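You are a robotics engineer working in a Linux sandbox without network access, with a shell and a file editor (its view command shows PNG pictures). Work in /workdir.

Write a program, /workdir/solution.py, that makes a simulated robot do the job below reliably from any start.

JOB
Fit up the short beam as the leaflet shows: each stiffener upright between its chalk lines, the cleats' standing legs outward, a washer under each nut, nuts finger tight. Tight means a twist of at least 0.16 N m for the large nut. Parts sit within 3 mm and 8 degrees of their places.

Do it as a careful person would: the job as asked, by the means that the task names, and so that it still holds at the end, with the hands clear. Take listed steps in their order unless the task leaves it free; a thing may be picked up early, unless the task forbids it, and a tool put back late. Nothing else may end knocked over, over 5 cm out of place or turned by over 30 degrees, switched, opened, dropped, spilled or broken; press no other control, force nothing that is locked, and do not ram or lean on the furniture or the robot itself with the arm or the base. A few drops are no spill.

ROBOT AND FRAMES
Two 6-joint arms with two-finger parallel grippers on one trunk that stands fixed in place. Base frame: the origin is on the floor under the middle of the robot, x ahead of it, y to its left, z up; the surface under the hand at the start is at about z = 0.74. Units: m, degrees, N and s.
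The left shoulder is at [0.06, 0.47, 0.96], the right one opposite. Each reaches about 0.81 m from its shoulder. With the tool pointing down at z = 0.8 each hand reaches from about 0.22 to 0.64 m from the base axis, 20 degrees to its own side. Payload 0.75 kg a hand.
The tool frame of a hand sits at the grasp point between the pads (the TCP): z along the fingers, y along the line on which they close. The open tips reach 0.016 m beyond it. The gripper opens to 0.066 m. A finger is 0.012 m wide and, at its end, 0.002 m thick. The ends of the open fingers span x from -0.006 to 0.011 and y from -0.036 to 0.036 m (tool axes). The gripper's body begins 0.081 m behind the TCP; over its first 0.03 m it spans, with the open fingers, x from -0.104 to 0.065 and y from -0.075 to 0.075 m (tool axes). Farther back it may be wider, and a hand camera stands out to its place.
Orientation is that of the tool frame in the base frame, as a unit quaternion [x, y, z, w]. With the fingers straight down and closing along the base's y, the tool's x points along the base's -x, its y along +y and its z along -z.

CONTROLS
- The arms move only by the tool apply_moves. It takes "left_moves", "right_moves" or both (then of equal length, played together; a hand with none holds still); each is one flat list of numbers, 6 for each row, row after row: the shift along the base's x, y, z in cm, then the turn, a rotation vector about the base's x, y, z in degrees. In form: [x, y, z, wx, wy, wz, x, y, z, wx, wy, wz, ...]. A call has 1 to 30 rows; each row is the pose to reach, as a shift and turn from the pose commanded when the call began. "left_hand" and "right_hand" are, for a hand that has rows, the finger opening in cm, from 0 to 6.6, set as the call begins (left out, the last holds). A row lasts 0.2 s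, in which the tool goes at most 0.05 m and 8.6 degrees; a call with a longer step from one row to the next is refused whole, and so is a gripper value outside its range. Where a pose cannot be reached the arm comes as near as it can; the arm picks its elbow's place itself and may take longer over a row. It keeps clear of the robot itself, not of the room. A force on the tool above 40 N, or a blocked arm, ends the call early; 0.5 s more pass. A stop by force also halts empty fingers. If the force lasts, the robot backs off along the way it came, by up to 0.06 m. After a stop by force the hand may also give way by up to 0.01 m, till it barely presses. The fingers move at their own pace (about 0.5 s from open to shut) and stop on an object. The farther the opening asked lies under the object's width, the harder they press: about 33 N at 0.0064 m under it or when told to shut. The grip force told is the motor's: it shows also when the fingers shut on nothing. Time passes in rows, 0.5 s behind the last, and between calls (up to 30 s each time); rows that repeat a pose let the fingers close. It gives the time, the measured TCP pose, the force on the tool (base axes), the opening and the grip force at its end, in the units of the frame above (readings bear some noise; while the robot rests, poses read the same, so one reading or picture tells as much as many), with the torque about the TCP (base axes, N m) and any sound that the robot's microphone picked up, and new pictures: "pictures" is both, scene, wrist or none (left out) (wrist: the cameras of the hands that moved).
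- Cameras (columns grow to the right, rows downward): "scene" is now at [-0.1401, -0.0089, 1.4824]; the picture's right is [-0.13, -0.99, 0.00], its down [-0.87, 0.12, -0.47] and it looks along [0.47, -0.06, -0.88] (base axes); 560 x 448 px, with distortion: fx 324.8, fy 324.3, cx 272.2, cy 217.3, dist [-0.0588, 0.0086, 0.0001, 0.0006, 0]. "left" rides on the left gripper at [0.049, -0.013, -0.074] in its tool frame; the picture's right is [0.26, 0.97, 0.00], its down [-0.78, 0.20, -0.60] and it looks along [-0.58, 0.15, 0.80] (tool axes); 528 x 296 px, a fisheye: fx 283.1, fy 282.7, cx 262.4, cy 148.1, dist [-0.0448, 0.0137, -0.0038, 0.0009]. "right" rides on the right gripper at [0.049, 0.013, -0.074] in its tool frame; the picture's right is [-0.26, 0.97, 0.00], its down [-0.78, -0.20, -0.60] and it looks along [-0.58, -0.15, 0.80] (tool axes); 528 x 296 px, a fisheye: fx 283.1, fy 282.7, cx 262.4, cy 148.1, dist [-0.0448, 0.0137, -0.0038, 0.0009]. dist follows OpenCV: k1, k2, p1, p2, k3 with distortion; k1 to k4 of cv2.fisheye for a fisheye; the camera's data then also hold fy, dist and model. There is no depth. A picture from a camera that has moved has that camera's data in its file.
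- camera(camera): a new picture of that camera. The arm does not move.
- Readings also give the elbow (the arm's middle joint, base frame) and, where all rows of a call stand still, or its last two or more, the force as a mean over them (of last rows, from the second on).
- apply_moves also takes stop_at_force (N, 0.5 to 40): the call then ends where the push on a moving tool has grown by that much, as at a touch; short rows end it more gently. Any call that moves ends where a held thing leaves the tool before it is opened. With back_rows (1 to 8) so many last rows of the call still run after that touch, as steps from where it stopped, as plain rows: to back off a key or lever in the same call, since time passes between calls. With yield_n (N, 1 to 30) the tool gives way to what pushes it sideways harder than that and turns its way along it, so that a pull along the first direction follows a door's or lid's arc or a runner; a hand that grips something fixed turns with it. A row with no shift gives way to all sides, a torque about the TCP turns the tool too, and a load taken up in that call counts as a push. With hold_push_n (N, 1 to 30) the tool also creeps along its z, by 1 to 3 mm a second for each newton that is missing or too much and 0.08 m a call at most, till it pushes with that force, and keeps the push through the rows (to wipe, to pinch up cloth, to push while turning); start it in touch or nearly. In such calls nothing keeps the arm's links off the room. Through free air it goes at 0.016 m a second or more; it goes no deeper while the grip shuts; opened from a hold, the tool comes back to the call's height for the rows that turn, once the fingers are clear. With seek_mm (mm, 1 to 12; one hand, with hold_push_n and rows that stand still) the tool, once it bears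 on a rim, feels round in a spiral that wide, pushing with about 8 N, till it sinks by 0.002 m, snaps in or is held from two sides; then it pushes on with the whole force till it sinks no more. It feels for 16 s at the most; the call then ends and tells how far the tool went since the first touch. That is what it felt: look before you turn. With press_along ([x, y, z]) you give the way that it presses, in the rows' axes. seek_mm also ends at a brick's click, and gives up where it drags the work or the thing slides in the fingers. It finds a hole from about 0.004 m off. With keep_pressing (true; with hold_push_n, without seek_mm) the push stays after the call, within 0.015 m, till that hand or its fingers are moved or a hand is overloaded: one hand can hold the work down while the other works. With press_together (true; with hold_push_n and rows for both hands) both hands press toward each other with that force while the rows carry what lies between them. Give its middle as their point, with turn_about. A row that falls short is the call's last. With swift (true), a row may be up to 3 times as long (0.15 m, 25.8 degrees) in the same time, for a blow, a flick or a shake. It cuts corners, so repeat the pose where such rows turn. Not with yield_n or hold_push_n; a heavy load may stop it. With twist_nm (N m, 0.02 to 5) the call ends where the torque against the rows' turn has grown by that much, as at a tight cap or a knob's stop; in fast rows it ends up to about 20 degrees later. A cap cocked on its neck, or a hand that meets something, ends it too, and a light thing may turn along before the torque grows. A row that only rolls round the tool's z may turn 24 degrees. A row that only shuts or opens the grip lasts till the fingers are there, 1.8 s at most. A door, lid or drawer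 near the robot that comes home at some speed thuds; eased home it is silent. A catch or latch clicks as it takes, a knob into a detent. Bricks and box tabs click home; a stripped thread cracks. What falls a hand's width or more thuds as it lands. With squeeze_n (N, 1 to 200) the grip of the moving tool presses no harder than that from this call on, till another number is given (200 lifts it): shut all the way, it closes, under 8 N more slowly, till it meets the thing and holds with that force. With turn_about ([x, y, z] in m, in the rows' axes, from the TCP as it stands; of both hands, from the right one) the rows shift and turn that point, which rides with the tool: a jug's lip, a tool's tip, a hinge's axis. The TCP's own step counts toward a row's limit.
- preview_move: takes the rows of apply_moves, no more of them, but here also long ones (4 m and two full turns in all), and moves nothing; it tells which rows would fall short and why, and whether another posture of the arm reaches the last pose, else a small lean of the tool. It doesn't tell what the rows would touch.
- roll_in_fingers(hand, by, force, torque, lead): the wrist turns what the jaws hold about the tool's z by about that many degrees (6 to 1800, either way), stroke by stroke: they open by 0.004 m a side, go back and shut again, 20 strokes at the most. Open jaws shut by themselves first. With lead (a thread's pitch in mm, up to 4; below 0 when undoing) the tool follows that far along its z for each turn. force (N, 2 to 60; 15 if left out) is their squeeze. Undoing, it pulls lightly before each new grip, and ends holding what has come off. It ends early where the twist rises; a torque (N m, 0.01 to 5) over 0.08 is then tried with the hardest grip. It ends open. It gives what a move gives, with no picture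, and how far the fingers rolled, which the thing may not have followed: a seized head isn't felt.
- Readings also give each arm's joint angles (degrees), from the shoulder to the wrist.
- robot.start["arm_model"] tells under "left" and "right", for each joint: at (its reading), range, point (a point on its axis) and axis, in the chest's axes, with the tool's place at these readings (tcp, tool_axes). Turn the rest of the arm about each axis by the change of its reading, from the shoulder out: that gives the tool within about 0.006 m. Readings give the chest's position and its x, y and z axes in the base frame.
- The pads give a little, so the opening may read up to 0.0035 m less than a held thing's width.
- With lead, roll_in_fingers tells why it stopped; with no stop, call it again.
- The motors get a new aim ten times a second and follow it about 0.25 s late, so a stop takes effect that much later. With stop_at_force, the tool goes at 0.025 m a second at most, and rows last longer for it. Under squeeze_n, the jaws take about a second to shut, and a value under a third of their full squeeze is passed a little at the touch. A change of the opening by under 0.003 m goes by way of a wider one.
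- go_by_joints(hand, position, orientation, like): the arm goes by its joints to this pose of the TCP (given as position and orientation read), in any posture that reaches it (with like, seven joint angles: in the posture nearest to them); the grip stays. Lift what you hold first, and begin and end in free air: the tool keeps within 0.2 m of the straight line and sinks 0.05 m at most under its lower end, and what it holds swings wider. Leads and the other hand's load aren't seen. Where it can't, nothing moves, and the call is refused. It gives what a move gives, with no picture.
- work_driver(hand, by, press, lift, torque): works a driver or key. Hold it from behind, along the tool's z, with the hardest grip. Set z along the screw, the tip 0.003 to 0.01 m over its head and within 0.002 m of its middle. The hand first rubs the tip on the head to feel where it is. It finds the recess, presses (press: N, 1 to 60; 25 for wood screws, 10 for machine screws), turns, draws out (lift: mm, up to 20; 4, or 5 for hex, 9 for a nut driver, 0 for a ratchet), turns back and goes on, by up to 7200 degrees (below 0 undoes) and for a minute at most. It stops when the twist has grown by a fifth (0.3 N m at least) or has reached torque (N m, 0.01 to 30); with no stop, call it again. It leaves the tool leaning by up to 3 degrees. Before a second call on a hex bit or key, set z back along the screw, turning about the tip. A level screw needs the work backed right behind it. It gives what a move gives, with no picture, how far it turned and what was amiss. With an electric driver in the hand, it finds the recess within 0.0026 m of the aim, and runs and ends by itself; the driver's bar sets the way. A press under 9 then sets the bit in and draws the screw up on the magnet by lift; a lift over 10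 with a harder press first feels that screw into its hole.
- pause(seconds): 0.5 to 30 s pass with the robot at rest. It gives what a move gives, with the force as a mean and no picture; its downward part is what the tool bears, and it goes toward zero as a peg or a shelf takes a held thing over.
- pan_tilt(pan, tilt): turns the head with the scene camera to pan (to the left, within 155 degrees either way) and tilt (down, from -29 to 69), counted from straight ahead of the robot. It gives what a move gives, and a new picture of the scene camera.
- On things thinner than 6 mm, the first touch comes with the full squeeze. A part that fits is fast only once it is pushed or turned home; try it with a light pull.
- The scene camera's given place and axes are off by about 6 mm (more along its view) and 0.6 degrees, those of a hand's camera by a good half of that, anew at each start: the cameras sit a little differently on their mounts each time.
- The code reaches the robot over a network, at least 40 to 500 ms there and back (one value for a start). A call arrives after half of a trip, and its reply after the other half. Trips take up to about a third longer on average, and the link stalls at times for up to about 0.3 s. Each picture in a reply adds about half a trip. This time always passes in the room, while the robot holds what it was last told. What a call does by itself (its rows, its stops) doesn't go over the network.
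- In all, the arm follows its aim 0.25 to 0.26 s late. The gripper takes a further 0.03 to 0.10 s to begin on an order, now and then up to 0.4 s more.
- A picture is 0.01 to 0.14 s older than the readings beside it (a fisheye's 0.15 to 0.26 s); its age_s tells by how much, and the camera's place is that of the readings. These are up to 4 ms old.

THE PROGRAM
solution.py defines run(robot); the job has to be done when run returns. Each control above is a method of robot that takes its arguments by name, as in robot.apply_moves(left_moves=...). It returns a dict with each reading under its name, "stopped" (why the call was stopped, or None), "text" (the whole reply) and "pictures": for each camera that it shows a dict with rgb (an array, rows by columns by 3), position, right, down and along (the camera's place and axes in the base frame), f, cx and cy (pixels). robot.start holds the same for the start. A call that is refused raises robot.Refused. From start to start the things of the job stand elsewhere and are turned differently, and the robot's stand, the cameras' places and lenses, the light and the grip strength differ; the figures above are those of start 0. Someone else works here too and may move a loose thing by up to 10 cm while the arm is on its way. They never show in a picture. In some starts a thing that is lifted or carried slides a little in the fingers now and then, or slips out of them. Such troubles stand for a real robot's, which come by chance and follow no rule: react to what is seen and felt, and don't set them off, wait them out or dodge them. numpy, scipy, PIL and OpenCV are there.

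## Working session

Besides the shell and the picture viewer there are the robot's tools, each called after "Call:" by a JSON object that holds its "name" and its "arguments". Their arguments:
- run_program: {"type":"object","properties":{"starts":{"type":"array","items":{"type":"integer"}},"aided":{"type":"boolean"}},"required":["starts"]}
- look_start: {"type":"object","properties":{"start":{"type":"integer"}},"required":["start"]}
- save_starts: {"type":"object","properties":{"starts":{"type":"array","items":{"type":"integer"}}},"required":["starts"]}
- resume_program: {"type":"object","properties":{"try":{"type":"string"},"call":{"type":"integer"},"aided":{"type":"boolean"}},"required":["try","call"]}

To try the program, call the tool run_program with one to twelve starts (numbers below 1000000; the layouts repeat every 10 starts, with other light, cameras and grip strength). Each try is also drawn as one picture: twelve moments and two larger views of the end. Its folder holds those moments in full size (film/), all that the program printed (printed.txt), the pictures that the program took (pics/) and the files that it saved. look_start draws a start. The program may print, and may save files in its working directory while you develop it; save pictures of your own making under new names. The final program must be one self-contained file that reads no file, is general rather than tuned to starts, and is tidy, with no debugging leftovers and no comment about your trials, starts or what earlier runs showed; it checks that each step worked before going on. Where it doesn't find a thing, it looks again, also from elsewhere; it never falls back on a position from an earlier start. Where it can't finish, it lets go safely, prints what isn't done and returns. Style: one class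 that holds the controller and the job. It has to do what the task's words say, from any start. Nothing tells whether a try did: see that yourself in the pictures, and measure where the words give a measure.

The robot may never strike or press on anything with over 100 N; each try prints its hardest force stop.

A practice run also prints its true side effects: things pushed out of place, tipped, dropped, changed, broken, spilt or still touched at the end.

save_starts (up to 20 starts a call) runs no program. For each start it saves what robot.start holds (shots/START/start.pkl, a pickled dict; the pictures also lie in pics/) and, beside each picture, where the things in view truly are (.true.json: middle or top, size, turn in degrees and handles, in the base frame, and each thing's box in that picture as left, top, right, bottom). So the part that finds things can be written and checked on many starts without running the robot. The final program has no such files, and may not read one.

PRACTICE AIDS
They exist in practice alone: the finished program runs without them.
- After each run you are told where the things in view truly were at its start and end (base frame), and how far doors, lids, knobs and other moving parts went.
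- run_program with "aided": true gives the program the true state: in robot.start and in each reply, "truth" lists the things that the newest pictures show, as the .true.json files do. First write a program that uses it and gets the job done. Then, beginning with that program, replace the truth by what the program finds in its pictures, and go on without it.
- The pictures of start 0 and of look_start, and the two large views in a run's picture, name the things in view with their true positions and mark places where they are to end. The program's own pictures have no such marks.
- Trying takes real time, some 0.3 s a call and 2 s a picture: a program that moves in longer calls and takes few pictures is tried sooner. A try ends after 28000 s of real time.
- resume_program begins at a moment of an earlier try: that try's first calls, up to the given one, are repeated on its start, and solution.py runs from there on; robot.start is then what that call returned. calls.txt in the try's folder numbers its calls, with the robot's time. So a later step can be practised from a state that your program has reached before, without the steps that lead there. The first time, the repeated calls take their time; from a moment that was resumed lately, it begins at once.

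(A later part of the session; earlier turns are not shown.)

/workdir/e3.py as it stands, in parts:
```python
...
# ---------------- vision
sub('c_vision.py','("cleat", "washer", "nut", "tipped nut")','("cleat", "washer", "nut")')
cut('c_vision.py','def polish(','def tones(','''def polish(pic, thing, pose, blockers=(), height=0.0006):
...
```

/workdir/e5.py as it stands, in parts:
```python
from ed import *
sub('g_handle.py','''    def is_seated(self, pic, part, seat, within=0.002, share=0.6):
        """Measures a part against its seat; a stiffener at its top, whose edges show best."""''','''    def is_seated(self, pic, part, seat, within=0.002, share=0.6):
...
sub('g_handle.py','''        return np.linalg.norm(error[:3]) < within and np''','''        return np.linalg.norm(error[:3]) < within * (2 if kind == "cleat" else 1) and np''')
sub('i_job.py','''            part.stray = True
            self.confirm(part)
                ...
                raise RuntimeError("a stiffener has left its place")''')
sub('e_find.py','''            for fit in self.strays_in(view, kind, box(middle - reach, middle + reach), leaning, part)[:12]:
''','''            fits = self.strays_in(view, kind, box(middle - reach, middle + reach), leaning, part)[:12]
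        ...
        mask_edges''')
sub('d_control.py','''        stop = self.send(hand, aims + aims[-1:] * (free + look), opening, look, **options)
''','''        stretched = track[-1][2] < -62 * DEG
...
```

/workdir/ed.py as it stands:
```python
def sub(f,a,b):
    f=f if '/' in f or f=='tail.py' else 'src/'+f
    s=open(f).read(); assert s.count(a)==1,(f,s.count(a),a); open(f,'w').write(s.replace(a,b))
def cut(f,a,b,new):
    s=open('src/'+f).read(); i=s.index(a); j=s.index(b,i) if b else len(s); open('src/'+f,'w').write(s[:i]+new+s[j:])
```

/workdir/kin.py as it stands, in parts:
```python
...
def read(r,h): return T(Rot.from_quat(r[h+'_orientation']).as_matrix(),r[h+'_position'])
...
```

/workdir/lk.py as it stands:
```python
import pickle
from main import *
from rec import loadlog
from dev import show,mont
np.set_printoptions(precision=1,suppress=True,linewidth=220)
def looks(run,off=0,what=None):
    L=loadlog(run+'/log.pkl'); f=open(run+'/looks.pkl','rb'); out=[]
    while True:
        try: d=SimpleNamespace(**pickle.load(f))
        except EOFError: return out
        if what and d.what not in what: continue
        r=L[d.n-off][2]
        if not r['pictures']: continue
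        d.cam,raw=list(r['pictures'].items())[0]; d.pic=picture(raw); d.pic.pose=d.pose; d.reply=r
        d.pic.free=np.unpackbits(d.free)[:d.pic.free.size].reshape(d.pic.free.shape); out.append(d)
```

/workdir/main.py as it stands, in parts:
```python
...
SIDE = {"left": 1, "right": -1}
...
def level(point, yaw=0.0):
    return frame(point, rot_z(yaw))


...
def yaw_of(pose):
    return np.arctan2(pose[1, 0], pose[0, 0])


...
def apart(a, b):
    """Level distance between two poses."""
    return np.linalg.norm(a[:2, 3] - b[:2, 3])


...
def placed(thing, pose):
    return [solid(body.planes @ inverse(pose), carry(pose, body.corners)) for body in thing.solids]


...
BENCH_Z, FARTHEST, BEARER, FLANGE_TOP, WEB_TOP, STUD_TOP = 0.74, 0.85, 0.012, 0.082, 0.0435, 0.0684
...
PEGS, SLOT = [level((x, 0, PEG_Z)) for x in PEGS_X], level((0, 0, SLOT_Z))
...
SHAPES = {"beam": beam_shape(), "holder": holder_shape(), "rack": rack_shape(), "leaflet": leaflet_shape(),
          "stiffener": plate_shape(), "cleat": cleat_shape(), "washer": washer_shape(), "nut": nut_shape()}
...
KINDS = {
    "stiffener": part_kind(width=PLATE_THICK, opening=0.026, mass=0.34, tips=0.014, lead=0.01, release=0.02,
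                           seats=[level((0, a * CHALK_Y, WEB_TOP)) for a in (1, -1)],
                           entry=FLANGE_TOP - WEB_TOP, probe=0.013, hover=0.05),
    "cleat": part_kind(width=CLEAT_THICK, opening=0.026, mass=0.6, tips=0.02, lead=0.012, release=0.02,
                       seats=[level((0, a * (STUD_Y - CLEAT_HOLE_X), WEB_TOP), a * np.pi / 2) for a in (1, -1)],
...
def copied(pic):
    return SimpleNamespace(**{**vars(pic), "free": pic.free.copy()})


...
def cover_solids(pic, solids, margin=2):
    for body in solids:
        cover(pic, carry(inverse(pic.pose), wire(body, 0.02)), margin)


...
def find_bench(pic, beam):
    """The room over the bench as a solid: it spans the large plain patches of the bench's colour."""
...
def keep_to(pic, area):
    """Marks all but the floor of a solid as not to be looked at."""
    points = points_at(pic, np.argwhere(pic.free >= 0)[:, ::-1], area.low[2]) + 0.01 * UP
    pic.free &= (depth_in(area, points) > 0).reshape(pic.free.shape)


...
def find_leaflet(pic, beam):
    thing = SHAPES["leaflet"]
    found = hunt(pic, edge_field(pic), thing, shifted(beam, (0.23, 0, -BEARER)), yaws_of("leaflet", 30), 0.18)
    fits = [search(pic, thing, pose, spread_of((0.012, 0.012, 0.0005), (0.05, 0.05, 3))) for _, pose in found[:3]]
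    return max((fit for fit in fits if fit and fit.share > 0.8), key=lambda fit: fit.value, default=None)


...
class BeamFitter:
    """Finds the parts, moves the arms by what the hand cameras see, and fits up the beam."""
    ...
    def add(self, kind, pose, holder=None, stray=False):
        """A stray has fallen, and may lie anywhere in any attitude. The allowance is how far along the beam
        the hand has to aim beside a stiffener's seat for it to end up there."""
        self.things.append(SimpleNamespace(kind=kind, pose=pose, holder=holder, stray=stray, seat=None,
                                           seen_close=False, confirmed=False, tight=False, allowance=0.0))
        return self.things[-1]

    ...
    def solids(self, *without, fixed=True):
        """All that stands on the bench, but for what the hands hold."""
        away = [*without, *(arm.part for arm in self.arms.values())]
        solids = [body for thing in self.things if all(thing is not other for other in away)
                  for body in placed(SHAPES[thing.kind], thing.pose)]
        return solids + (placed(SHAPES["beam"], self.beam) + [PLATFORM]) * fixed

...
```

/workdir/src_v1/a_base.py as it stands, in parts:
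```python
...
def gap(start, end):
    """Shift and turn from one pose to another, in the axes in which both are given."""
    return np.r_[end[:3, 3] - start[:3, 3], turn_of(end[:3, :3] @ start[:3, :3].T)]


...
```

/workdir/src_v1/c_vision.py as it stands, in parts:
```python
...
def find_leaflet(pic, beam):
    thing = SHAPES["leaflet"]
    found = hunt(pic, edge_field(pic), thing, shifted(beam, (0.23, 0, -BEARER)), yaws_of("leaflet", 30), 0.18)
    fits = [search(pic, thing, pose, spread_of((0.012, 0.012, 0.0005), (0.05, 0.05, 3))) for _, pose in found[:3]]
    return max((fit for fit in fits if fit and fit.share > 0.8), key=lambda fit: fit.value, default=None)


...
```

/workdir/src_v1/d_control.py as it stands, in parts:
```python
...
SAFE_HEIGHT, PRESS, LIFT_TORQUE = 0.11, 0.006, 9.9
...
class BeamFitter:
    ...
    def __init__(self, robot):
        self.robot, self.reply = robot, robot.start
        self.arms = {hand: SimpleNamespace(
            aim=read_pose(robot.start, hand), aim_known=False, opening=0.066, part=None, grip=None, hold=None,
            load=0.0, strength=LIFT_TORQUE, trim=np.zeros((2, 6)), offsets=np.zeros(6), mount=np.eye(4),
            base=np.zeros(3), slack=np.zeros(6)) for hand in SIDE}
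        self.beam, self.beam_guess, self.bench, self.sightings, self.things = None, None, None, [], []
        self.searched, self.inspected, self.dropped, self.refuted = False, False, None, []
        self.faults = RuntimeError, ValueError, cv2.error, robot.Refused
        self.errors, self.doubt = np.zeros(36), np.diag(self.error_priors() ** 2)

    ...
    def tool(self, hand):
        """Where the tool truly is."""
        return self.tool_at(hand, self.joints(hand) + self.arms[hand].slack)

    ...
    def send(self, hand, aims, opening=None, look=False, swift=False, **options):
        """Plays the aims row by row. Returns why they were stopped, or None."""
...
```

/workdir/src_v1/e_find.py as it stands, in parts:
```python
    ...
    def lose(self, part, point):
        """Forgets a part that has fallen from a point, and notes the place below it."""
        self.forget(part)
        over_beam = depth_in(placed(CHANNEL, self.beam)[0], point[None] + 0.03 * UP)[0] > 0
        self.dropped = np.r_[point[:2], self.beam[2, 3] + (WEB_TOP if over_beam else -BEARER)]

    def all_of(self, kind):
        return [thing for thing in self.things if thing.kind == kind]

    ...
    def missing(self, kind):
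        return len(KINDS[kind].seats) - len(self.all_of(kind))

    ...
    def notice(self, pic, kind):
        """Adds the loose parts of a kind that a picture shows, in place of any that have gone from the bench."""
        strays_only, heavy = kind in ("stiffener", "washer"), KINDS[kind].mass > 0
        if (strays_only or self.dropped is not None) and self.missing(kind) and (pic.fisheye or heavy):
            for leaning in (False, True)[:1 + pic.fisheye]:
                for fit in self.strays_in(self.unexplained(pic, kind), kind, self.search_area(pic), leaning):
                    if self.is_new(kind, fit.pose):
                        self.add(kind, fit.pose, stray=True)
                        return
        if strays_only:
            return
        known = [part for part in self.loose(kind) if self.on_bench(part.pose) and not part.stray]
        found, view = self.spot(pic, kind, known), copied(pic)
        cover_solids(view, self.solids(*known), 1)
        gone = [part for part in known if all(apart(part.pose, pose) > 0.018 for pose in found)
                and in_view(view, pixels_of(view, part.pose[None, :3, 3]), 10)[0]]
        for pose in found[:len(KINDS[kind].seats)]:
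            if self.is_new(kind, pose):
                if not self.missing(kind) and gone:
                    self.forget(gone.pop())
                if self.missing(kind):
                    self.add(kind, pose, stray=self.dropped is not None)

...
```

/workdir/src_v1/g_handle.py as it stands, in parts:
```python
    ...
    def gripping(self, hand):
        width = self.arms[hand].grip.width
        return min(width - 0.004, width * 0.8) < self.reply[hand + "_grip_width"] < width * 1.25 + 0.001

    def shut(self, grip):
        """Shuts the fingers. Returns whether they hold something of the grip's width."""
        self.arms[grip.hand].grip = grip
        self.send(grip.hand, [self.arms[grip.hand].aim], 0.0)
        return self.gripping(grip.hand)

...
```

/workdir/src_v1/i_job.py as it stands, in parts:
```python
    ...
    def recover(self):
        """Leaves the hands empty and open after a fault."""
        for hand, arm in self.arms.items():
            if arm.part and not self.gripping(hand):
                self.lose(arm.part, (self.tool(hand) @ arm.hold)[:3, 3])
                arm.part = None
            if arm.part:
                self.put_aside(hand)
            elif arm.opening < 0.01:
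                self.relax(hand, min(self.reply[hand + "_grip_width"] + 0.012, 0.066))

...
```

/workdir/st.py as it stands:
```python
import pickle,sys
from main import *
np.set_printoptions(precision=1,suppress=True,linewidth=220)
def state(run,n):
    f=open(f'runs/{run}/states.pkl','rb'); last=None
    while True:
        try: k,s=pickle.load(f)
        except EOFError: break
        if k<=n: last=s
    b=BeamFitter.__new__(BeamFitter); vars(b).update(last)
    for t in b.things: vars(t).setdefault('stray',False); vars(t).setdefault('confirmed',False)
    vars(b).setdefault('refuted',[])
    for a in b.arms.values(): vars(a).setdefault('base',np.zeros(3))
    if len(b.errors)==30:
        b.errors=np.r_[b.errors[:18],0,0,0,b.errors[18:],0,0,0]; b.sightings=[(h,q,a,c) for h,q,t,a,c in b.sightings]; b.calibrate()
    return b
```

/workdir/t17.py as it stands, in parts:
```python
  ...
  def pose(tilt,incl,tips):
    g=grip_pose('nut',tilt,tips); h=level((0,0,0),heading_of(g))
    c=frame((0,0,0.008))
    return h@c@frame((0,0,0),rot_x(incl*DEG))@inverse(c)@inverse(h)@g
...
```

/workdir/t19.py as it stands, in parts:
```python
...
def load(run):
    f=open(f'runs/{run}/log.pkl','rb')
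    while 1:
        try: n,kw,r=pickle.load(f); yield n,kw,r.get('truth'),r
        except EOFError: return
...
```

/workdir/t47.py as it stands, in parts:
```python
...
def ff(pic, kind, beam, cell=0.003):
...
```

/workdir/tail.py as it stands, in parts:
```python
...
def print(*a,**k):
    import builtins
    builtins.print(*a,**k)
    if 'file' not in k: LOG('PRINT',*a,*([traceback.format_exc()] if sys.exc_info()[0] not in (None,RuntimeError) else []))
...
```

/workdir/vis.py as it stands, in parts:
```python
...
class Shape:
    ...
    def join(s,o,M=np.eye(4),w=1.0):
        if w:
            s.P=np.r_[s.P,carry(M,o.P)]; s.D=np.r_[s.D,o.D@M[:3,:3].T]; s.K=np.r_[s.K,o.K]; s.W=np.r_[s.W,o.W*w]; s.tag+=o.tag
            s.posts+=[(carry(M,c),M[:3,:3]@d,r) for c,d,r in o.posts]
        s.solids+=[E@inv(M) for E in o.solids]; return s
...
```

```bash
cd /workdir; cp -r src src_bak9; cat > p1.py <<'E'
from ed import *
sub('c_vision.py',"return max((fit for fit in fits if fit and fit.share > 0.8), key=lambda fit: fit.value, default=None)",
 "return max((fit for fit in fits if fit and fit.share > 0.55), key=lambda fit: fit.value, default=None)")
sub('e_find.py','''        strays_only, heavy = kind in ("stiffener", "washer"), KINDS[kind].mass > 0
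        if (strays_only or self.dropped is not None) and self.missing(kind) and (pic.fisheye or heavy):
''','''        fixture, count = {"stiffener": ("holder", 2), "washer": ("rack", 1)}.get(kind, (None, 0))
        astray = self.dropped is not None or fixture and len(self.all_of(fixture)) == count
        if astray and self.missing(kind) and (pic.fisheye or KINDS[kind].mass):
''')
sub('e_find.py',"        if strays_only:\n            return\n","        if fixture:\n            return\n")
sub('i_job.py','''        """Leaves the hands empty and open after a fault."""
        for hand, arm in self.arms.items():
            if arm.part and not self.gripping(hand):
                self.lose(arm.part, (self.tool(hand) @ arm.hold)[:3, 3])
                arm.part = None
''','''        """Leaves the hands empty and open after a fault. A part that is caught fast is let go where it is."""
        for hand, arm in self.arms.items():
            caught = arm.part and self.reply["stopped"] and apart(self.tool(hand), arm.halt) < 0.015
            if caught or arm.part and not self.gripping(hand):
                self.lose(arm.part, (self.tool(hand) @ arm.hold)[:3, 3])
                arm.part = None
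            arm.halt = self.tool(hand)
''')
sub('d_control.py','''            load=0.0, strength=LIFT_TORQUE, trim=np.zeros((2, 6)), offsets=np.zeros(6), mount=np.eye(4),
            base=np.zeros(3), slack=np.zeros(6)) for hand in SIDE}''','''            halt=None, load=0.0, strength=LIFT_TORQUE, trim=np.zeros((2, 6)), offsets=np.zeros(6), mount=np.eye(4),
            base=np.zeros(3), slack=np.zeros(6)) for hand in SIDE}''')
sub('g_handle.py','''        self.arms[grip.hand].grip = grip
        self.send(grip.hand, [self.arms[grip.hand].aim], 0.0)
''','''        arm = self.arms[grip.hand]
        arm.grip, arm.halt = grip, self.tool(grip.hand)
        self.send(grip.hand, [arm.aim], 0.0)
''')
E
python p1.py; ./build.sh; grep -n "shut(\|arm.part *[,=]\|\.part, " src/h_nuts.py src/f_plan.py; cat src/h_nuts.py | sed -n 1,170p
```

```text
src/h_nuts.py:86:        nut, now = arm.part, yaw_of(self.tool(hand) @ inverse(grip.pose))
src/h_nuts.py:90:        low, arm.part = now - (now - low + 0.2) % (2 * np.pi) + 0.2, None
src/h_nuts.py:113:                if self.shut(way.grip):

    # ------------------------------------------------------------ nuts

    def best_strokes(self, nut):
        """The grip that turns a seated nut furthest in a stroke. Where room is short it holds the nut higher, opens
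        less and rolls at the ends, for the jaws turn a nut back that has not come half way to its next flat."""
        point, solids, options = self.seat_of(nut)[:3, 3], self.solids(nut), []
        for opening, higher in ((0.036, 0), (0.032, 0), (0.033, 0.0015), (0.032, 0.003)):
            for grip in sorted(grips_for("nut"), key=lambda grip: grip.cost):
                if options and grip.cost / 4 + 0.25 > cheapest(options).cost:
                    break
                grip.pose = shifted(grip.pose, higher * UP)
                if not (turns := self.sweep(grip, point, opening, solids, 0.008, 0.002 - 0.001 * (opening < 0.035))):
                    continue
                way = SimpleNamespace(grip=grip, opening=opening, turns=turns, low=turns[0], high=turns[1])
                for _ in range(16):
                    free = [way.high - way.low < FAIR_STROKE and self.room(grip.hand, opening, tool, solids) > 0.0003
                            for tool in (on_nut(way, point, way.low - DEG), on_nut(way, point, way.high + DEG))]
                    way.low, way.high = way.low - free[0] * DEG, way.high + free[1] * DEG
                span = way.high - way.low + 0.01
                way.rolled = max(turns[0] - way.low, way.high - turns[1])
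                way.step = (20 if span > 2 and grip.cost < 0.1 else 7.5) * DEG
                way.cost = (1 / min(span, 4.2) + 20 * max(SHORT_STROKE - span, 0) + 4 * max(FAIR_STROKE - span, 0)
                            + 3 * way.rolled + grip.cost / 4 + 150 * higher)
                options.append(way)
            if options and cheapest(options).cost < 1.2:
                break
        return cheapest(options)

    def sight_nut(self, pic, nut, share=0.6):
        """Measures the nut's height and turn on its stud. Returns whether it is there."""
        seat = self.seat_of(nut)
        for doubt in (0.0012, 0.005):
            fits = [search(pic, SHAPES["nut"], level((*seat[:2, 3], nut.pose[2, 3]), yaw_of(nut.pose) + turn * DEG),
                           spread_of((0.0004, 0.0004, doubt), (0.7, 0.7, 5)), self.solids(nut), tries=2)
                    for turn in (0, 15, -15, 30)]
            fit = max(filter(None, fits), key=lambda fit: fit.value, default=None)
            if fit and fit.share > share and apart(fit.pose, seat) < 0.0015 and fit.pose[2, 3] > seat[2, 3] - 0.0015:
                nut.pose = level(fit.pose[:3, 3], yaw_of(fit.pose))
                return True
        return False

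    def find_nut(self, hand, nut):
        """Like sight_nut, but with a second look from further back; a nut that has gone is a fault."""
        if not self.sight_nut(self.look(hand), nut):
            here = self.tool(hand)
            self.move(hand, self.view_of(hand, here, 0.03), 0.012, look=True)
            if not self.sight_nut(self.look(hand), nut):
                self.lose(nut, nut.pose[:3, 3])
                raise RuntimeError("a nut is not on its stud")
            self.move(hand, here, 0.008)

    def twist_felt(self, hand):
        """The torque with which a nut holds against the hand, from the wrist's last joint."""
        along = read_pose(self.reply, hand)[:3, 2]
        return (np.dot(self.reply[hand + "_moment"], -along) - WRIST_FRICTION) / -along[2]

    def stroke(self, nut, way, start, end, step, press=0.0):
        """Turns the gripped nut clockwise, following its thread. Returns whether it met a hard stop."""
        hand, top = way.grip.hand, nut.pose[:3, 3] - press * UP
        poses = [on_nut(way, top - PITCH * (start - turn) / (2 * np.pi) * UP, turn)
                 for turn in np.linspace(start, end, int(np.ceil((start - end) / step)) + 1)[1:]]
        before = yaw_of(self.tool(hand) @ inverse(way.grip.pose))
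        limit = {} if way.rolled else {"twist_nm": TIGHT + 0.1}
        stop = self.follow(hand, poses, free=False, swift=step > 8 * DEG, **limit)
        turned = (before - yaw_of(self.tool(hand) @ inverse(way.grip.pose)) + 0.3) % (2 * np.pi) - 0.3
        nut.pose = screwed(nut.pose, turned)
        return bool(stop and "torque" in stop), start - turned if stop else end

    def tighten(self, nut, way, start, lag):
        """Turns the gripped nut in small steps till it holds hard; a rolled grip feels no twist and takes one step."""
        if way.rolled or lag > 20 * DEG:
            end = max(start - np.clip(36 * DEG - lag, 6 * DEG, 15 * DEG), way.low)
            return self.stroke(nut, way, start, end, 7.5 * DEG)
        hard, turn, felt = False, start, 0.0
        while turn > way.low + DEG and not hard:
            end = max(turn - np.clip((TIGHT + 0.05 - felt) / 0.033, 3, 8) * DEG, way.low)
            stopped, turn = self.stroke(nut, way, turn, end, 4 * DEG)
            felt = self.twist_felt(way.grip.hand)
            hard = stopped or felt > TIGHT
        return hard, turn

    def start_nut(self, hand, index, grip):
        """Turns the nut that was just set on a stud as far as the hand can, pressing, and lets it go."""
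        arm, facts = self.arms[hand], KINDS["nut"]
        nut, now = arm.part, yaw_of(self.tool(hand) @ inverse(grip.pose))
        nut.seat, nut.stray = index, False
        nut.pose = level(self.seat_of(nut)[:3, 3] + (facts.entry - facts.probe) * UP, now)
        low, high = self.sweep(grip, nut.pose[:3, 3], facts.release, self.solids(nut), 0.006) or (now, now)
        low, arm.part = now - (now - low + 0.2) % (2 * np.pi) + 0.2, None
        if low < now - DEG:
            way = SimpleNamespace(grip=grip, turns=(low, now), rolled=0)
            self.stroke(nut, way, now, max(low, now - 5.5), 7.5 * DEG, PRESS)
        self.relax(hand, facts.release)

    def turn_back(self, nut, way, now, snug, look=False):
        """Opens and turns to the next stroke's start: on the nut's flats if they leave room, else as far as it goes.
        Gives that turn, and how far the nut lags behind it."""
        flats = way.high + 2 * DEG - (way.high + 2 * DEG - yaw_of(nut.pose)) % (60 * DEG)
        start = flats if flats > way.low + (3 if snug else 50) * DEG else way.high
        if look or abs(start - now) > 4 * DEG or self.arms[way.grip.hand].opening < 0.01:
            turns = np.linspace(now, start, int(abs(start - now) / way.step) + 2)
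            self.follow(way.grip.hand, [on_nut(way, nut.pose[:3, 3], turn) for turn in turns], way.opening, wait=2,
                        look=look, swift=way.step > 8 * DEG)
        return start, (flats - start) % (60 * DEG)

    def close_on(self, nut, way, turn):
        """Grips a nut on its stud. A finger that has ridden onto it is lifted off and brought down anew."""
        hand, goal = way.grip.hand, on_nut(way, nut.pose[:3, 3], turn)
        for _ in range(3):
            self.settle(hand, goal, 0.0012, 2)
            if np.linalg.norm(gap(self.tool(hand), goal)[:3]) < 0.0035:
                if self.shut(way.grip):
                    return
                self.relax(hand, way.opening)
            self.move(hand, shifted(goal, 0.014 * UP), 0.008)
            self.settle(hand, shifted(goal, 0.012 * UP))
            self.move(hand, goal, 0.004)
        raise RuntimeError("the fingers missed a nut")

    def run_down(self, nut):
        """Runs a nut down its stud, stroke by stroke, till it holds against the hand without giving way."""
        facts, way = KINDS["nut"], self.best_strokes(nut)
        if not way:
            raise RuntimeError("no hand can turn a nut")
        hand, now, seen = way.grip.hand, way.turns[1], None
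        self.use(hand)
        self.travel(hand, shifted(on_nut(way, nut.pose[:3, 3], now), 0.015 * UP), opening=way.opening)
        lowest, unseen, idle, firm, snug, hard, effort = np.inf, np.inf, 0.0, 0, False, False, 0.0
        while idle < 4 * np.pi:
            if unseen > 2 or snug or hard:
                now, _ = self.turn_back(nut, way, now, snug, look=True)
                self.find_nut(hand, nut)
                height = nut.pose[2, 3] - self.seat_of(nut)[2, 3]
                if snug and -2 * DEG < wrap(seen - yaw_of(nut.pose), 60 * DEG) < 4 * DEG and height < 0.0015:
                    firm += 2 * hard or 10 * DEG < effort < 50 * DEG
                else:
                    firm = 0
                if firm > 1:
                    nut.tight = True
                    return self.move(hand, self.view_of(hand, self.tool(hand), 0.025), 0.012)
                if height < lowest - 0.0004:
                    lowest, idle = height, 0.0
                seen, unseen = yaw_of(nut.pose), 0.0
            height = nut.pose[2, 3] - self.seat_of(nut)[2, 3]
            snug = not unseen and height < 0.0008 + 0.0003 * (snug or hard) + 0.00005 * idle
            start, lag = self.turn_back(nut, way, now, snug)
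            self.close_on(nut, way, start)
            nut.pose = screwed(nut.pose, wrap(lag, 60 * DEG))
            press = PRESS * (height > facts.entry - facts.probe - 0.002)
            if snug:
                hard, now = self.tighten(nut, way, start, lag)
            else:
                end = max(way.low, start - max(height - 0.0003, 0.0001) / PITCH * 2 * np.pi)
                hard, now = self.stroke(nut, way, start, end, 7.5 * DEG if press else way.step, press)
            if hard or press or snug:
                self.relax(hand, way.opening)
            if not self.arms[hand].aim_known:
                self.jump(hand, on_nut(way, nut.pose[:3, 3], now))
            effort, low = lag + start - now, nut.pose[2, 3] - self.seat_of(nut)[2, 3] < 0.001
            unseen, idle = np.inf if low else unseen + effort, idle + max(start - now, 0.3)
        raise RuntimeError("a nut does not run down tight")
```

```bash
cd /workdir; grep -n -A3 "^def apart" src/a_base.py; grep -h '   !' runs/03*/dev.txt | sed 's/^ *![0-9]* //; s/[0-9.]\+/N/g' | cut -c1-100 | sort | uniq -c | sort -rn | head -20; cat > p2.py <<'E'
from ed import *
sub('i_job.py','''            caught = arm.part and self.reply["stopped"] and apart(self.tool(hand), arm.halt) < 0.015
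            if caught or arm.part and not self.gripping(hand):
                self.lose(arm.part, (self.tool(hand) @ arm.hold)[:3, 3])
                arm.part = None
            arm.halt = self.tool(hand)
''','''            tool, forced = self.tool(hand), "force" in (self.reply["stopped"] or "")
            if arm.part and (not self.gripping(hand) or forced and np.linalg.norm(gap(arm.halt, tool)[:3]) < 0.012):
                self.lose(arm.part, (tool @ arm.hold)[:3, 3])
                arm.part = None
            arm.halt = tool
''')
E
python p2.py; ./build.sh; python t28.py 2>&1 | head -3; cat t28.py; sed -n 40,56p runs/037_start91/calls.txt
```

```text
111:def apart(a, b):
112-    """Level distance between two poses."""
113-    return np.linalg.norm(a[:2, 3] - b[:2, 3])
114-
     34 stopped in row N (right hand): the torque grew by the amount asked; the commanded pose is now the me
     32 stopped in row N (left hand): the torque grew by the amount asked; the commanded pose is now the mea
     13 stopped in row N (left hand): the held thing left the tool; the commanded pose is now the measured o
     11 stopped in row N (left hand): the force on the tool passed its limit at N N (the readings are from a
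      8 stopped in row N (right hand): the held thing left the tool; the commanded pose is now the measured 
      3 stopped in row N (right hand): the force on the tool passed its limit at N N (the readings are from 
      1  heard: thud, thud
Traceback (most recent call last):
  File "/workdir/t28.py", line 4, in <module>
    run,a,b=sys.argv[1],int(sys.argv[2]),int(sys.argv[3])
from lk import *
from st import state
import sys
run,a,b=sys.argv[1],int(sys.argv[2]),int(sys.argv[3])
L=loadlog('runs/'+run+'/log.pkl'); s=state(run,b)
for n in range(a,b):
    name,kw,r=L[n]; h='left' if 'left_moves' in kw or kw.get('hand')=='left' else 'right'
    s.reply=r; t=s.tool(h); rel=inverse(s.beam)@t
    tr=[x for x in r.get('truth',[]) if x['name']=='large nut']; tr=tr and min(tr,key=lambda x:np.linalg.norm(x['centre'][:2]-t[:2,3]))
    print(n,name[:5],len(kw.get(h+'_moves',[]))//6,kw.get(h+'_hand',''),carry(rel,(0.005,0,TIP))*1000,f"h{heading_of(t)/DEG:.0f}",'w',r[h+'_grip_width'],r[h+'_force'],tr and (tr['foot_top_z'][0],tr['yaw'],tr['tilt']),(r['stopped'] or '')[:30])
40 182.7 s apply_moves
41 184.6 s apply_moves
42 185.8 s apply_moves
43 186.9 s apply_moves
44 192.6 s apply_moves
45 194.0 s apply_moves
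46 199.2 s apply_moves
47 204.2 s apply_moves
48 208.9 s apply_moves
49 213.9 s apply_moves
50 219.0 s apply_moves
```

```bash
cd /workdir; cat > t50.py <<'E'
# whole first survey (bench, leaflet, fixtures, parts) on all logged first pictures
from lk import *
from t47 import ff
import sys
out=pickle.load(open('firsts.pkl','rb')); k=int(sys.argv[1])
for d in sorted(out,key=lambda d:(d.start%10,d.start))[k::2]:
    s=BeamFitter.__new__(BeamFitter); s.beam=d.beam; s.things=[]; s.dropped=None; s.refuted=[]; s.arms={h:SimpleNamespace(part=None) for h in SIDE}
    pic=copied(d.pic); cover_solids(pic, placed(SHAPES["beam"], s.beam), 1)
    if fit := find_leaflet(pic, s.beam): cover_solids(pic, placed(SHAPES["leaflet"], s.add("leaflet", fit.pose).pose))
    s.bench=find_bench(pic,s.beam); o=[]
    for kind,form in(('rack','rack'),('holder','full holder'),('holder','full holder')):
        view=copied(d.pic); cover_solids(view, s.solids(fixed=False) + placed(SHAPES["beam"], s.beam), 1); keep_to(view,s.bench)
        m,p,f=ff(view,form,s.beam)
        o.append(f"{kind[0]} m{m:.2f} {np.rint((p-s.beam)[:2,3]*1000).astype(int)} "+(f"s{f.share:.2f}" if f else 'nofit'))
        fx=s.add(kind,level((*(f or SimpleNamespace(pose=p)).pose[:2,3],s.beam[2,3]-BEARER),yaw_of(f.pose if f else p)))
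        for place in (PEGS if kind == "rack" else [SLOT]): s.add('washer' if kind=='rack' else 'stiffener',fx.pose@place,fx)
    print(d.start,' | '.join(o),flush=True)
E
(OMP_NUM_THREADS=1 python t50.py 0 > a.txt &  OMP_NUM_THREADS=1 python t50.py 1 > b.txt; wait); cat a.txt b.txt | wc -l; python - <<'E'
import re
rows=[l.strip() for l in open('/workdir/a.txt')]+[l.strip() for l in open('/workdir/b.txt')]
import numpy as np
R=np.array([[float(x) for x in re.findall(r'[ms](\d\.\d\d)',l)] for l in rows if 'nofit' not in l])
print(len(R),R.min(0),np.percentile(R,5,axis=0),R.max(0))
for l in rows:
    v=[float(x) for x in re.findall(r'[ms](\d\.\d\d)',l)]
    if 'nofit' in l or v[0]<0.6 or min(v[1::2])<0.62 or min(v[2],v[4])<0.17 or max(v[2],v[4])>0.55 or l.split()[0] in('91','98'): print(l)
E
```

```text
90
90 [0.65 0.79 0.21 0.63 0.17 0.64] [0.67   0.8245 0.2545 0.6545 0.19   0.6645] [0.89 1.   0.48 0.87 0.43 0.91]
91 r m0.77 [-172  106] s0.93 | h m0.36 [-142  346] s0.77 | h m0.29 [-145 -344] s0.74
98 r m0.67 [-171  106] s0.97 | h m0.35 [-147 -344] s0.70 | h m0.17 [-141  346] s0.72
```

```bash
cd /workdir; OMP_NUM_THREADS=1 python t28.py 037_start91 42 51; OMP_NUM_THREADS=1 python t19.py 037_start90 037_start92 037_start93 037_start94 037_start95 037_start96 037_start97 037_start98 037_start99 037_start100 037_start104; cat t19.py; cat resumes.py
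```

```text
42 apply 2  [-140.6  378.2   -9.3] h-88 w 0.0507 [-8.8, 3.2, 14.1] (0.74, 138.0, 0) 
43 apply 2  [-140.4  378.2   -9.4] h-88 w 0.0505 [-10.0, 4.1, 16.7] (0.74, 138.0, 0) 
44 apply 1 0.0 [-139.6  378.3   -9.7] h-89 w 0.0375 [-11.1, 3.1, 24.0] (0.74, 138.0, 0) 
45 apply 22  [-144.4  377.9   -7.9] h-89 w 0.0305 [1.8, 0.0, 0.0] (0.74, 138.0, 0) stopped in row 4 (left hand): 
46 apply 29  [-143.8  377.8   -7.6] h-89 w 0.0305 [1.3, 0.3, 4.9] (0.74, 138.0, 0) stopped in row 5 (left hand): 
47 apply 28  [-144.1  378.1   -6.9] h-89 w 0.0305 [2.7, 0.3, -2.7] (0.74, 138.0, 0) stopped in row 6 (left hand): 
48 apply 29  [-144.1  378.3   -6.4] h-89 w 0.0306 [0.0, 1.9, 9.5] (0.74, 138.0, 0) stopped in row 5 (left hand): 
49 apply 29  [-143.8  378.    -5.8] h-89 w 0.0305 [1.1, 0.4, 4.3] (0.74, 138.0, 0) stopped in row 5 (left hand): 
50 apply 28  [-144.   378.6   -5.2] h-89 w 0.0305 [1.0, -0.2, 9.7] (0.74, 138.0, 0) stopped in row 5 (left hand): 
037_start90 (0.473, 0.1) 193:-40/17 194:-172/17 195:106/16 203:-41/15 ... 255:-49/5 260:-53/5 266:-55/5 | d 15
037_start90 (0.417, 0.1) 283:-173/17 284:38/17 285:-112/16 293:-111/16 ... 345:180/5 346:177/5 351:174/5 | d 13
037_start90 (0.473, -0.2) 382:156/17 383:6/17 384:-144/16 385:-159/16 ... 445:149/5 450:144/5 458:142/5 | d 14
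037_start90 (0.417, -0.2) 474:-137/17 475:70/17 476:-84/16 477:-91/16 ... 536:-146/5 537:-148/5 543:-151/5 | d 14
037_start92 (0.523, 0.15) 180:171/17 181:17/17 182:-72/16 184:-73/16 ... 254:163/5 255:161/5 261:158/5 | d 13
037_start92 (0.467, 0.15) 279:-164/17 280:48/17 281:-100/16 282:-115/16 ... 338:-170/5 339:-173/5 345:-175/5 | d 11
037_start92 (0.467, -0.15) 477:-135/17 478:75/17 479:-75/16 480:-89/16 ... 535:-141/5 536:-143/5 541:-146/5 | d 11
037_start93 (0.473, 0.1) 172:100/17 173:-55/17 174:-136/16 183:70/15 ... 235:90/5 239:87/5 245:86/5 | d 14
037_start93 (0.416, 0.101) 268:173/20 270:173/17 271:20/17 272:-97/16 ... 330:166/5 331:163/5 337:161/5 | d 12
037_start93 (0.473, -0.2) 367:156/17 368:3/17 369:-151/16 370:-159/16 ... 434:148/5 435:146/5 448:144/5 | d 12
037_start93 (0.417, -0.2) 478:37/17 479:-118/17 480:96/16 481:88/16 ... 534:30/5 535:26/5 541:23/5 | d 14
037_start94 (0.573, 0.15) 212:8/17 213:-142/17 219:-144/17 220:154/16 ... 342:4/5 343:0/5 349:-4/5 | d 12
037_start94 (0.517, 0.15) 362:163/17 363:9/17 364:-63/16 365:-64/16 ... 413:154/5 414:153/5 420:150/5 | d 13
037_start94 (0.573, -0.15) 436:121/17 437:-11/17 439:-10/17 444:-72/16 ... 570:116/5 571:113/5 576:111/5 | d 10
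037_start94 (0.517, -0.15) 589:173/17 590:26/17 591:-55/16 599:-54/16 ... 648:165/5 649:163/5 656:160/5 | d 13
037_start95 (0.417, 0.099) 240:133/21 243:133/19 247:133/17 248:-16/17 ... 302:112/5 303:113/5 311:112/5 | d 21
037_start95 (0.473, 0.1) 345:-79/17 346:-124/17 354:-123/17 355:87/16 ... 407:-90/5 413:-93/5 414:-92/5 | d 13
037_start95 (0.473, -0.2) 432:-146/17 433:61/17 434:-86/16 435:-94/16 ... 510:-158/5 516:-160/5 589:-159/5 | d 13
037_start95 (0.417, -0.2) 529:40/17 530:-108/17 531:104/16 532:90/16 ... 591:30/5 595:31/5 596:27/5 | d 13
037_start96 (0.623, 0.05) 215:-39/17 216:-49/17 223:-66/17 224:-105/17 ... 373:15/6 376:-43/5 379:-45/5 | d 6
037_start96 (0.567, 0.05) 404:-67/17 410:-66/17 413:-80/17 414:-125/17 ... 743:-44/5 744:-45/5 750:-47/5 | d -20
037_start96 (0.622, -0.251) 771:50/21 775:51/17 776:-81/17 782:-143/16 ... 913:44/5 919:40/5 925:38/5 | d 12
037_start96 (0.567, -0.25) 943:145/17 944:-8/17 945:-162/16 946:-169/16 ... 1006:150/5 1007:143/5 1008:139/5 | d 6
037_start97 (0.623, 0.1) 224:94/17 225:74/17 231:63/17 232:12/17 ... 499:78/5 558:77/5 588:76/5 | d 18
037_start97 (0.567, 0.1) 627:165/17 628:54/17 631:58/17 643:59/17 ... 850:155/5 856:151/5 864:150/5 | d 15
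037_start97 (0.623, -0.2) 878:47/17 879:-65/17 887:-132/16 894:167/16 ... 1018:40/5 1019:38/5 1025:37/5 | d 10
037_start97 (0.566, -0.2) 1039:149/21 1041:149/17 1042:-4/17 1043:-159/16 ... 1101:142/5 1102:140/5 1109:138/5 | d 11
037_start98 (0.62, 0.15) 244:95/21 249:95/17 250:14/17 257:-1/17 ... 416:79/5 435:78/5 470:77/5 | d 18
037_start98 (0.567, 0.15) 538:72/17 539:-75/17 540:-90/17 557:123/16 ... 603:69/5 604:63/5 611:60/5 | d 12
037_start98 (0.623, -0.15) 629:155/17 630:74/17 638:29/17 643:2/17 ... 823:127/5 829:126/5 848:125/5 | d 30
037_start98 (0.567, -0.15) 897:139/20 898:139/17 899:-12/17 900:-27/17 ... 1005:132/5 1006:129/5 1012:126/5 | d 13
037_start99 (0.523, 0.2) 182:150/17 183:2/17 184:-147/16 185:-161/16 ... 243:144/5 244:141/5 249:138/5 | d 12
037_start99 (0.467, 0.2) 264:-31/17 265:175/17 266:21/16 267:14/16 ... 319:-38/5 320:-41/5 325:-44/5 | d 13
037_start99 (0.523, -0.1) 345:161/17 346:11/17 347:-139/16 348:-154/16 ... 422:152/5 429:148/5 435:146/5 | d 15
037_start99 (0.466, -0.101) 452:-135/21 454:-136/17 455:74/17 456:-75/16 ... 512:-144/5 517:-149/5 525:-151/5 | d 16
037_start100 (0.472, 0.1) 191:19/20 192:19/17 193:-130/17 194:81/16 ... 251:12/5 252:9/5 257:6/5 | d 13
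037_start100 (0.417, 0.1) 278:-173/17 279:37/17 280:-112/16 288:99/15 ... 335:179/5 336:176/5 341:173/5 | d 14
037_start100 (0.473, -0.2) 372:156/17 373:7/17 374:-143/16 375:-158/16 ... 440:143/5 441:142/5 442:143/5 | d 13
037_start100 (0.417, -0.2) 454:-137/17 455:69/17 456:-85/16 457:-92/16 ... 506:-144/5 512:-149/5 517:-152/5 | d 15
037_start104 (0.573, 0.15) 239:124/17 240:-21/17 241:-22/17 256:-23/17 ... 378:122/5 379:117/5 384:113/5 | d 11
037_start104 (0.517, 0.15) 400:162/17 401:9/17 402:-64/16 419:147/15 ... 468:154/5 469:153/5 474:150/5 | d 12
037_start104 (0.517, -0.15) 507:112/17 508:-40/17 509:-114/16 519:-112/16 ... 583:108/5 584:104/5 591:100/5 | d 12
import sys,pickle,numpy as np
# total true turn of each nut from its placing to the end
def load(run):
    f=open(f'runs/{run}/log.pkl','rb')
    while 1:
        try: n,kw,r=pickle.load(f); yield n,kw,r.get('truth'),r
        except EOFError: return
for run in sys.argv[1:]:
    tr={}
    for i,(n,kw,T,r) in enumerate(load(run)):
        for t in T or []:
            if t['name']=='large nut' and 0.80<t['foot_top_z'][0]<0.8215 and t['tilt']<6:
                k=next((k for k in tr if np.hypot(k[0]-t['centre'][0],k[1]-t['centre'][1])<0.01),tuple(t['centre'][:2]))
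                s=tr.setdefault(k,[])
                if not s or s[-1][1:]!=(t['yaw'],t['foot_top_z'][0]): s.append((i,t['yaw'],t['foot_top_z'][0]))
    for k,s in tr.items():
        print(run,k,' '.join(f"{i}:{y:.0f}/{z*1000-800:.0f}" for i,y,z in s[:4]),'...',' '.join(f"{i}:{y:.0f}/{z*1000-800:.0f}" for i,y,z in s[-3:]),'| d',f"{(s[0][1]-s[-1][1]+180)%360-180:.0f}")
"""resumes.py run:call:kind:undone ...: builds solution.py to go on from several states (by start number), till so many of a kind are undone."""
import sys,pickle,base64,zlib,os
from main import *
S={}
for a in sys.argv[1:]:
    run,n,kind,k=a.split(':'); f=open(f'runs/{run}/states.pkl','rb')
    while True:
        m,s=pickle.load(f)
        if m==int(n): break
    S[int(run.split('start')[1])]=(int(n),s,kind,int(k))
open('extra.py','w').write(f'''
STATE={base64.b64encode(zlib.compress(pickle.dumps(S)))!r}
class Res(Dev):
    def advance(s,kind):
        if s.undone(s.goal[0])<=s.goal[1]: LOG('GOAL'); raise SystemExit
        return super().advance(kind)
    def stand_up(s,part):
        LOG(s.tag(),'STANDUP',part.kind,rest_of(part.kind,part.pose),s.rel(part.pose),s.true(part.kind,part.pose)); return super().stand_up(part)
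def run(robot):
    import base64,zlib,re
    n,state,*goal=pickle.loads(zlib.decompress(base64.b64decode(STATE)))[int(re.search(r'start(\\d+)',os.getcwd()).group(1))]
    s=Res(robot); vars(s).update({{k:v for k,v in state.items() if k not in('drops','rng','last')}}); s.robot.n=n; s.goal=goal; s.upgrade()
    s.bench=hull(np.minimum(s.bench.corners,(FARTHEST,9,9)))
    s.prepare=lambda: None
    try: s.do_job()
    except SystemExit: pass
    except Exception: LOG(traceback.format_exc()); raise
    finally: LOG(s.tag(),'END',{{k:s.undone(k) for k in STEPS}})
''')
os.system('./mk.sh extra.py')
```

```bash
cd /workdir; grep -n "PLAN nut\|strokes\|PRINT\|  nut " runs/037_start96/dev.txt | cut -c1-230 | awk -F: '{print}' | sed -n 1,400p | awk 'BEGIN{n=0} /PLAN|strokes|PRINT/{for(i=(n>5?n-5:0);i<n;i++)print b[i]; n=0; print; next} {b[n++]=$0} END{for(i=(n>5?n-5:0);i<n;i++)print b[i]}'
```

```text
42:PRINT Trouble: the left arm's move ended early: stopped in row 10 (left hand): the held thing left the tool; the commanded pose is now the measured one
112:202/508s PLAN nut [-213.4  -47.2  -12. ] y10 -> 0 seat left c3.0 t36 h-80>-8 0s
114:204/520s PLAN nut [-212.8  -45.3  -12.7] y-11 -> 0 seat left c3.1 t36 h-41>-8 3s
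120:218/551s  strokes left t40 [-14.5   1.5   1.5  17.5] op0.032 2s
138:366/904s   nut True z1.5 d[ 0.  -0.1 -0.1] -1  z0.806 y135 t0 | 32>58:22w24 32>59:31w24
139:374/922s   nut True z0.8 d[-0.1  0.1  0. ] 0  z0.806 y15 t0 | 32>37:21w24 32>39:27w24
140:377/931s   nut True z0.3 d[ 0.  -0.2 -0.2] 1  z0.805 y-43 t0 | 32>58:38w24
141:382/939s   nut True z0.1 d[ 0.   0.2 -0. ] -24  z0.805 y-45 t0 | T 6>2:-14w27
142:390/951s   nut True z0.4 d[ 0.  -0.2  0.5] -26  z0.805 y-45 t0 | T 6>0:-16w27
143:391/953s PLAN nut [-224.7 -103.2  -12. ] y20 -> 1 seat right c1.8 t43 h110>59 0s
145:393/965s PLAN nut [-223.9 -103.1  -12.5] y28 -> 1 seat right c1.8 t43 h118>59 0s
151:406/993s  strokes left t-20 [-215.4 -200.4 -184.4 -169.4] op0.032 3s
155:448/1102s   nut True z10.0 d[-0.   0.1  0.1] -0  z0.815 y-65 t0 | 46>45:12w24 46>47:14w24
156:457/1126s   nut True z9.2 d[ 0.   0.  -0.1] -0  z0.815 y175 t0 | 46>60:9w23 46>45:18w23
157:465/1149s   nut True z8.5 d[ 0.  -0.1 -0. ] 1  z0.814 y54 t0 | 46>45:12w24 46>45:10w23
158:482/1190s   nut True z7.9 d[-0.1  0.1  0. ] -0  z0.813 y-65 t0 | 46>44:10w23 46>44:15w23
159:491/1215s   nut True z7.2 d[ 0.1 -0.1 -0. ] -1  z0.813 y175 t0 | 46>44:25w24 46>57:10w23
160:PRINT Trouble: the fingers missed a nut
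161:525/1300s  strokes left t-20 [-215.5 -200.5 -184.5 -169.5] op0.032 3s
163:536/1336s   nut True z6.4 d[-0.1  0.1  0.2] -0  z0.812 y-5 t0 | 46>56:14w24 46>45:18w24
164:551/1375s   nut True z5.7 d[-0.1 -0.  -0.1] -1  z0.811 y-126 t0 | 46>55:11w23 46>58:13w23
165:574/1435s   nut True z5.2 d[0.1 0.1 0.1] -0  z0.81 y115 t0 | 46>46:13w23 46>43:16w23
166:590/1476s   nut True z4.4 d[ 0.  -0.  -0.1] -1  z0.81 y-5 t0 | 46>49:18w24 46>46:19w23
167:622/1556s   nut True z3.8 d[-0.   0.   0.1] 0  z0.809 y-124 t0 | 46>45:18w24 46>45:19w24
168:PRINT Trouble: the fingers missed a nut
169:646/1616s  strokes left t-20 [-215.5 -200.5 -184.5 -169.5] op0.032 4s
177:734/1837s   nut True z0.5 d[0.  0.2 0.2] 0  z0.806 y-3 t0 | T 15>14:15w23
178:740/1848s   nut True z0.2 d[-0.  -0.  -0.1] 1  z0.805 y-34 t0 | T 15>13:19w23
179:746/1858s   nut True z0.1 d[ 0.  -0.1 -0.1] 3  z0.805 y-45 t0 | T 15>10:34w23
180:753/1868s   nut True z0.1 d[-0.1  0.2  0.1] 11  z0.805 y-47 t0 | T 15>2:46w24
181:759/1878s   nut True z0.0 d[-0.   0.  -0.1] 13  z0.805 y-47 t0 | T 15>0:35w24
182:760/1880s PLAN nut [ -90.9 -233.1  -12. ] y0 -> 2 seat right c0.2 t10 h31>81 0s
184:763/1894s PLAN nut [ -90.8 -234.1  -11.5] y17 -> 2 seat right c0.2 t10 h47>81 0s
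190:778/1926s  strokes right t10 [-53.3 -53.3  27.7  27.7] op0.036 0s
208:892/2221s   nut True z0.8 d[0.2 0.2 0.2] -1  z0.806 y157 t0 | 60>60:-3w23
209:904/2239s   nut True z0.0 d[-0.2  0.  -0.5] 1  z0.806 y97 t0 | T 8>8:-1w23 8>8:-1w23 8>8:1w23 8>8:-0w23 8>8:-1w23 8>8:2w23 8>9:-4w23 4>3:4w23
210:916/2258s   nut True z-0.1 d[-0.1  0.1  0.1] -1  z0.805 y44 t0 | T 8>7:-0w23 8>8:3w23 8>9:-3w23 8>7:-0w23 8>8:4w23 8>8:7w23 7>6:25w23
211:922/2267s   nut True z-0.2 d[ 0.1 -0.1 -0.1] 2  z0.805 y40 t0 | T 8>4:36w23
212:928/2275s   nut True z-0.2 d[-0.1  0.1  0.1] 4  z0.805 y38 t0 | T 8>2:44w23
213:929/2277s PLAN nut [-158.8 -142.9  -12. ] y10 -> 3 seat right c0.1 t0 h40>176 0s
215:930/2281s PLAN nut [-159.2 -143.9  -11.3] y-0 -> 3 seat right c0.1 t0 h30>176 0s
221:948/2323s  strokes right t0 [-139.2 -139.2  185.8  185.8] op0.036 0s
225:975/2392s   nut True z5.5 d[ 0.1 -0.1  0.1] -1  z0.811 y11 t0 | 304>305:-1w23
226:981/2406s   nut True z3.8 d[-0.   0.1 -0. ] -1  z0.809 y71 t0 | 300>300:-3w23
227:989/2422s   nut True z1.9 d[-0.1 -0.1 -0.2] 0  z0.807 y131 t0 | 300>301:0w23
228:997/2438s   nut True z0.3 d[ 0.  0. -0.] 0  z0.806 y-162 t0 | 294>294:-1w23
229:1011/2458s   nut True z0.1 d[-0.  -0.   0.1] -1  z0.805 y139 t0 | T 8>8:-2w23 8>8:-2w23 8>8:1w23 8>8:-2w23 8>8:2w23 8>8:5w23 7>7:14w23 5>4:28w23
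232:PRINT The beam is fitted up.
```

```bash
cd /workdir; python - <<'E'
import sys; sys.argv=['x']
exec(open('t19.py').read().split('for run in sys.argv')[0])
tr={}
for i,(n,kw,T,r) in enumerate(load('037_start96')):
    for t in T or []:
        if t['name']=='large nut' and 0.80<t['foot_top_z'][0]<0.83 and t['tilt']<16:
            k=next((k for k in tr if np.hypot(k[0]-t['centre'][0],k[1]-t['centre'][1])<0.01),tuple(t['centre'][:2]))
            s=tr.setdefault(k,[])
            if not s or s[-1][1:]!=(t['yaw'],t['foot_top_z'][0],t['tilt']): s.append((i,t['yaw'],t['foot_top_z'][0],t['tilt']))
for k,s in tr.items(): print(k,' '.join(f"{i}:{y:.0f}/{z*1000-800:.0f}/t{t}" for i,y,z,t in s[:9]),'...',' '.join(f"{i}:{y:.0f}/{z*1000-800:.0f}" for i,y,z,t in s[-10:]))
E
ls runs/037_start96; cat runs/037_start96/printed.txt
```

```text
(0.622, 0.051) 210:-38/25/t0 211:-38/25/t1 212:-38/22/t1 214:-38/23/t1 215:-39/17/t0 216:-49/17/t0 223:-66/17/t0 224:-105/17/t0 230:-106/17/t0 ... 363:-165/7 364:-166/7 365:135/6 369:112/6 370:75/6 371:74/6 372:54/6 373:15/6 376:-43/5 379:-45/5
(0.567, 0.048) 401:-31/24/t1 403:-31/17/t6 404:-67/17/t0 410:-66/17/t0 413:-80/17/t0 414:-125/17/t0 418:-139/17/t0 419:175/17/t0 423:161/17/t0 ... 716:40/6 717:26/6 723:25/6 724:11/6 731:-3/6 736:-21/6 737:-34/5 743:-44/5 744:-45/5 750:-47/5
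(0.624, -0.252) 770:50/29/t1 771:50/21/t1 772:50/26/t1 773:50/24/t1 775:51/17/t0 776:-81/17/t0 782:-143/16/t0 787:157/16/t0 789:156/16/t0 ... 901:97/6 907:90/6 908:82/6 909:73/6 910:66/6 911:58/5 912:50/5 913:44/5 919:40/5 925:38/5
(0.568, -0.25) 939:145/26/t4 940:145/23/t3 941:146/22/t3 943:145/17/t0 944:-8/17/t0 945:-162/16/t0 946:-169/16/t0 955:41/15/t0 956:-110/14/t0 ... 994:-143/6 995:-162/6 1001:-170/6 1002:-178/6 1003:174/6 1004:166/6 1005:158/6 1006:150/5 1007:143/5 1008:139/5
calls.txt
dev.txt
film
film.png
log.pkl
looks.pkl
ov
pics
printed.txt
solution.py
states.pkl
Trouble: the left arm's move ended early: stopped in row 10 (left hand): the held thing left the tool; the commanded pose is now the measured one
Trouble: the fingers missed a nut
Trouble: the fingers missed a nut
The beam is fitted up.
```

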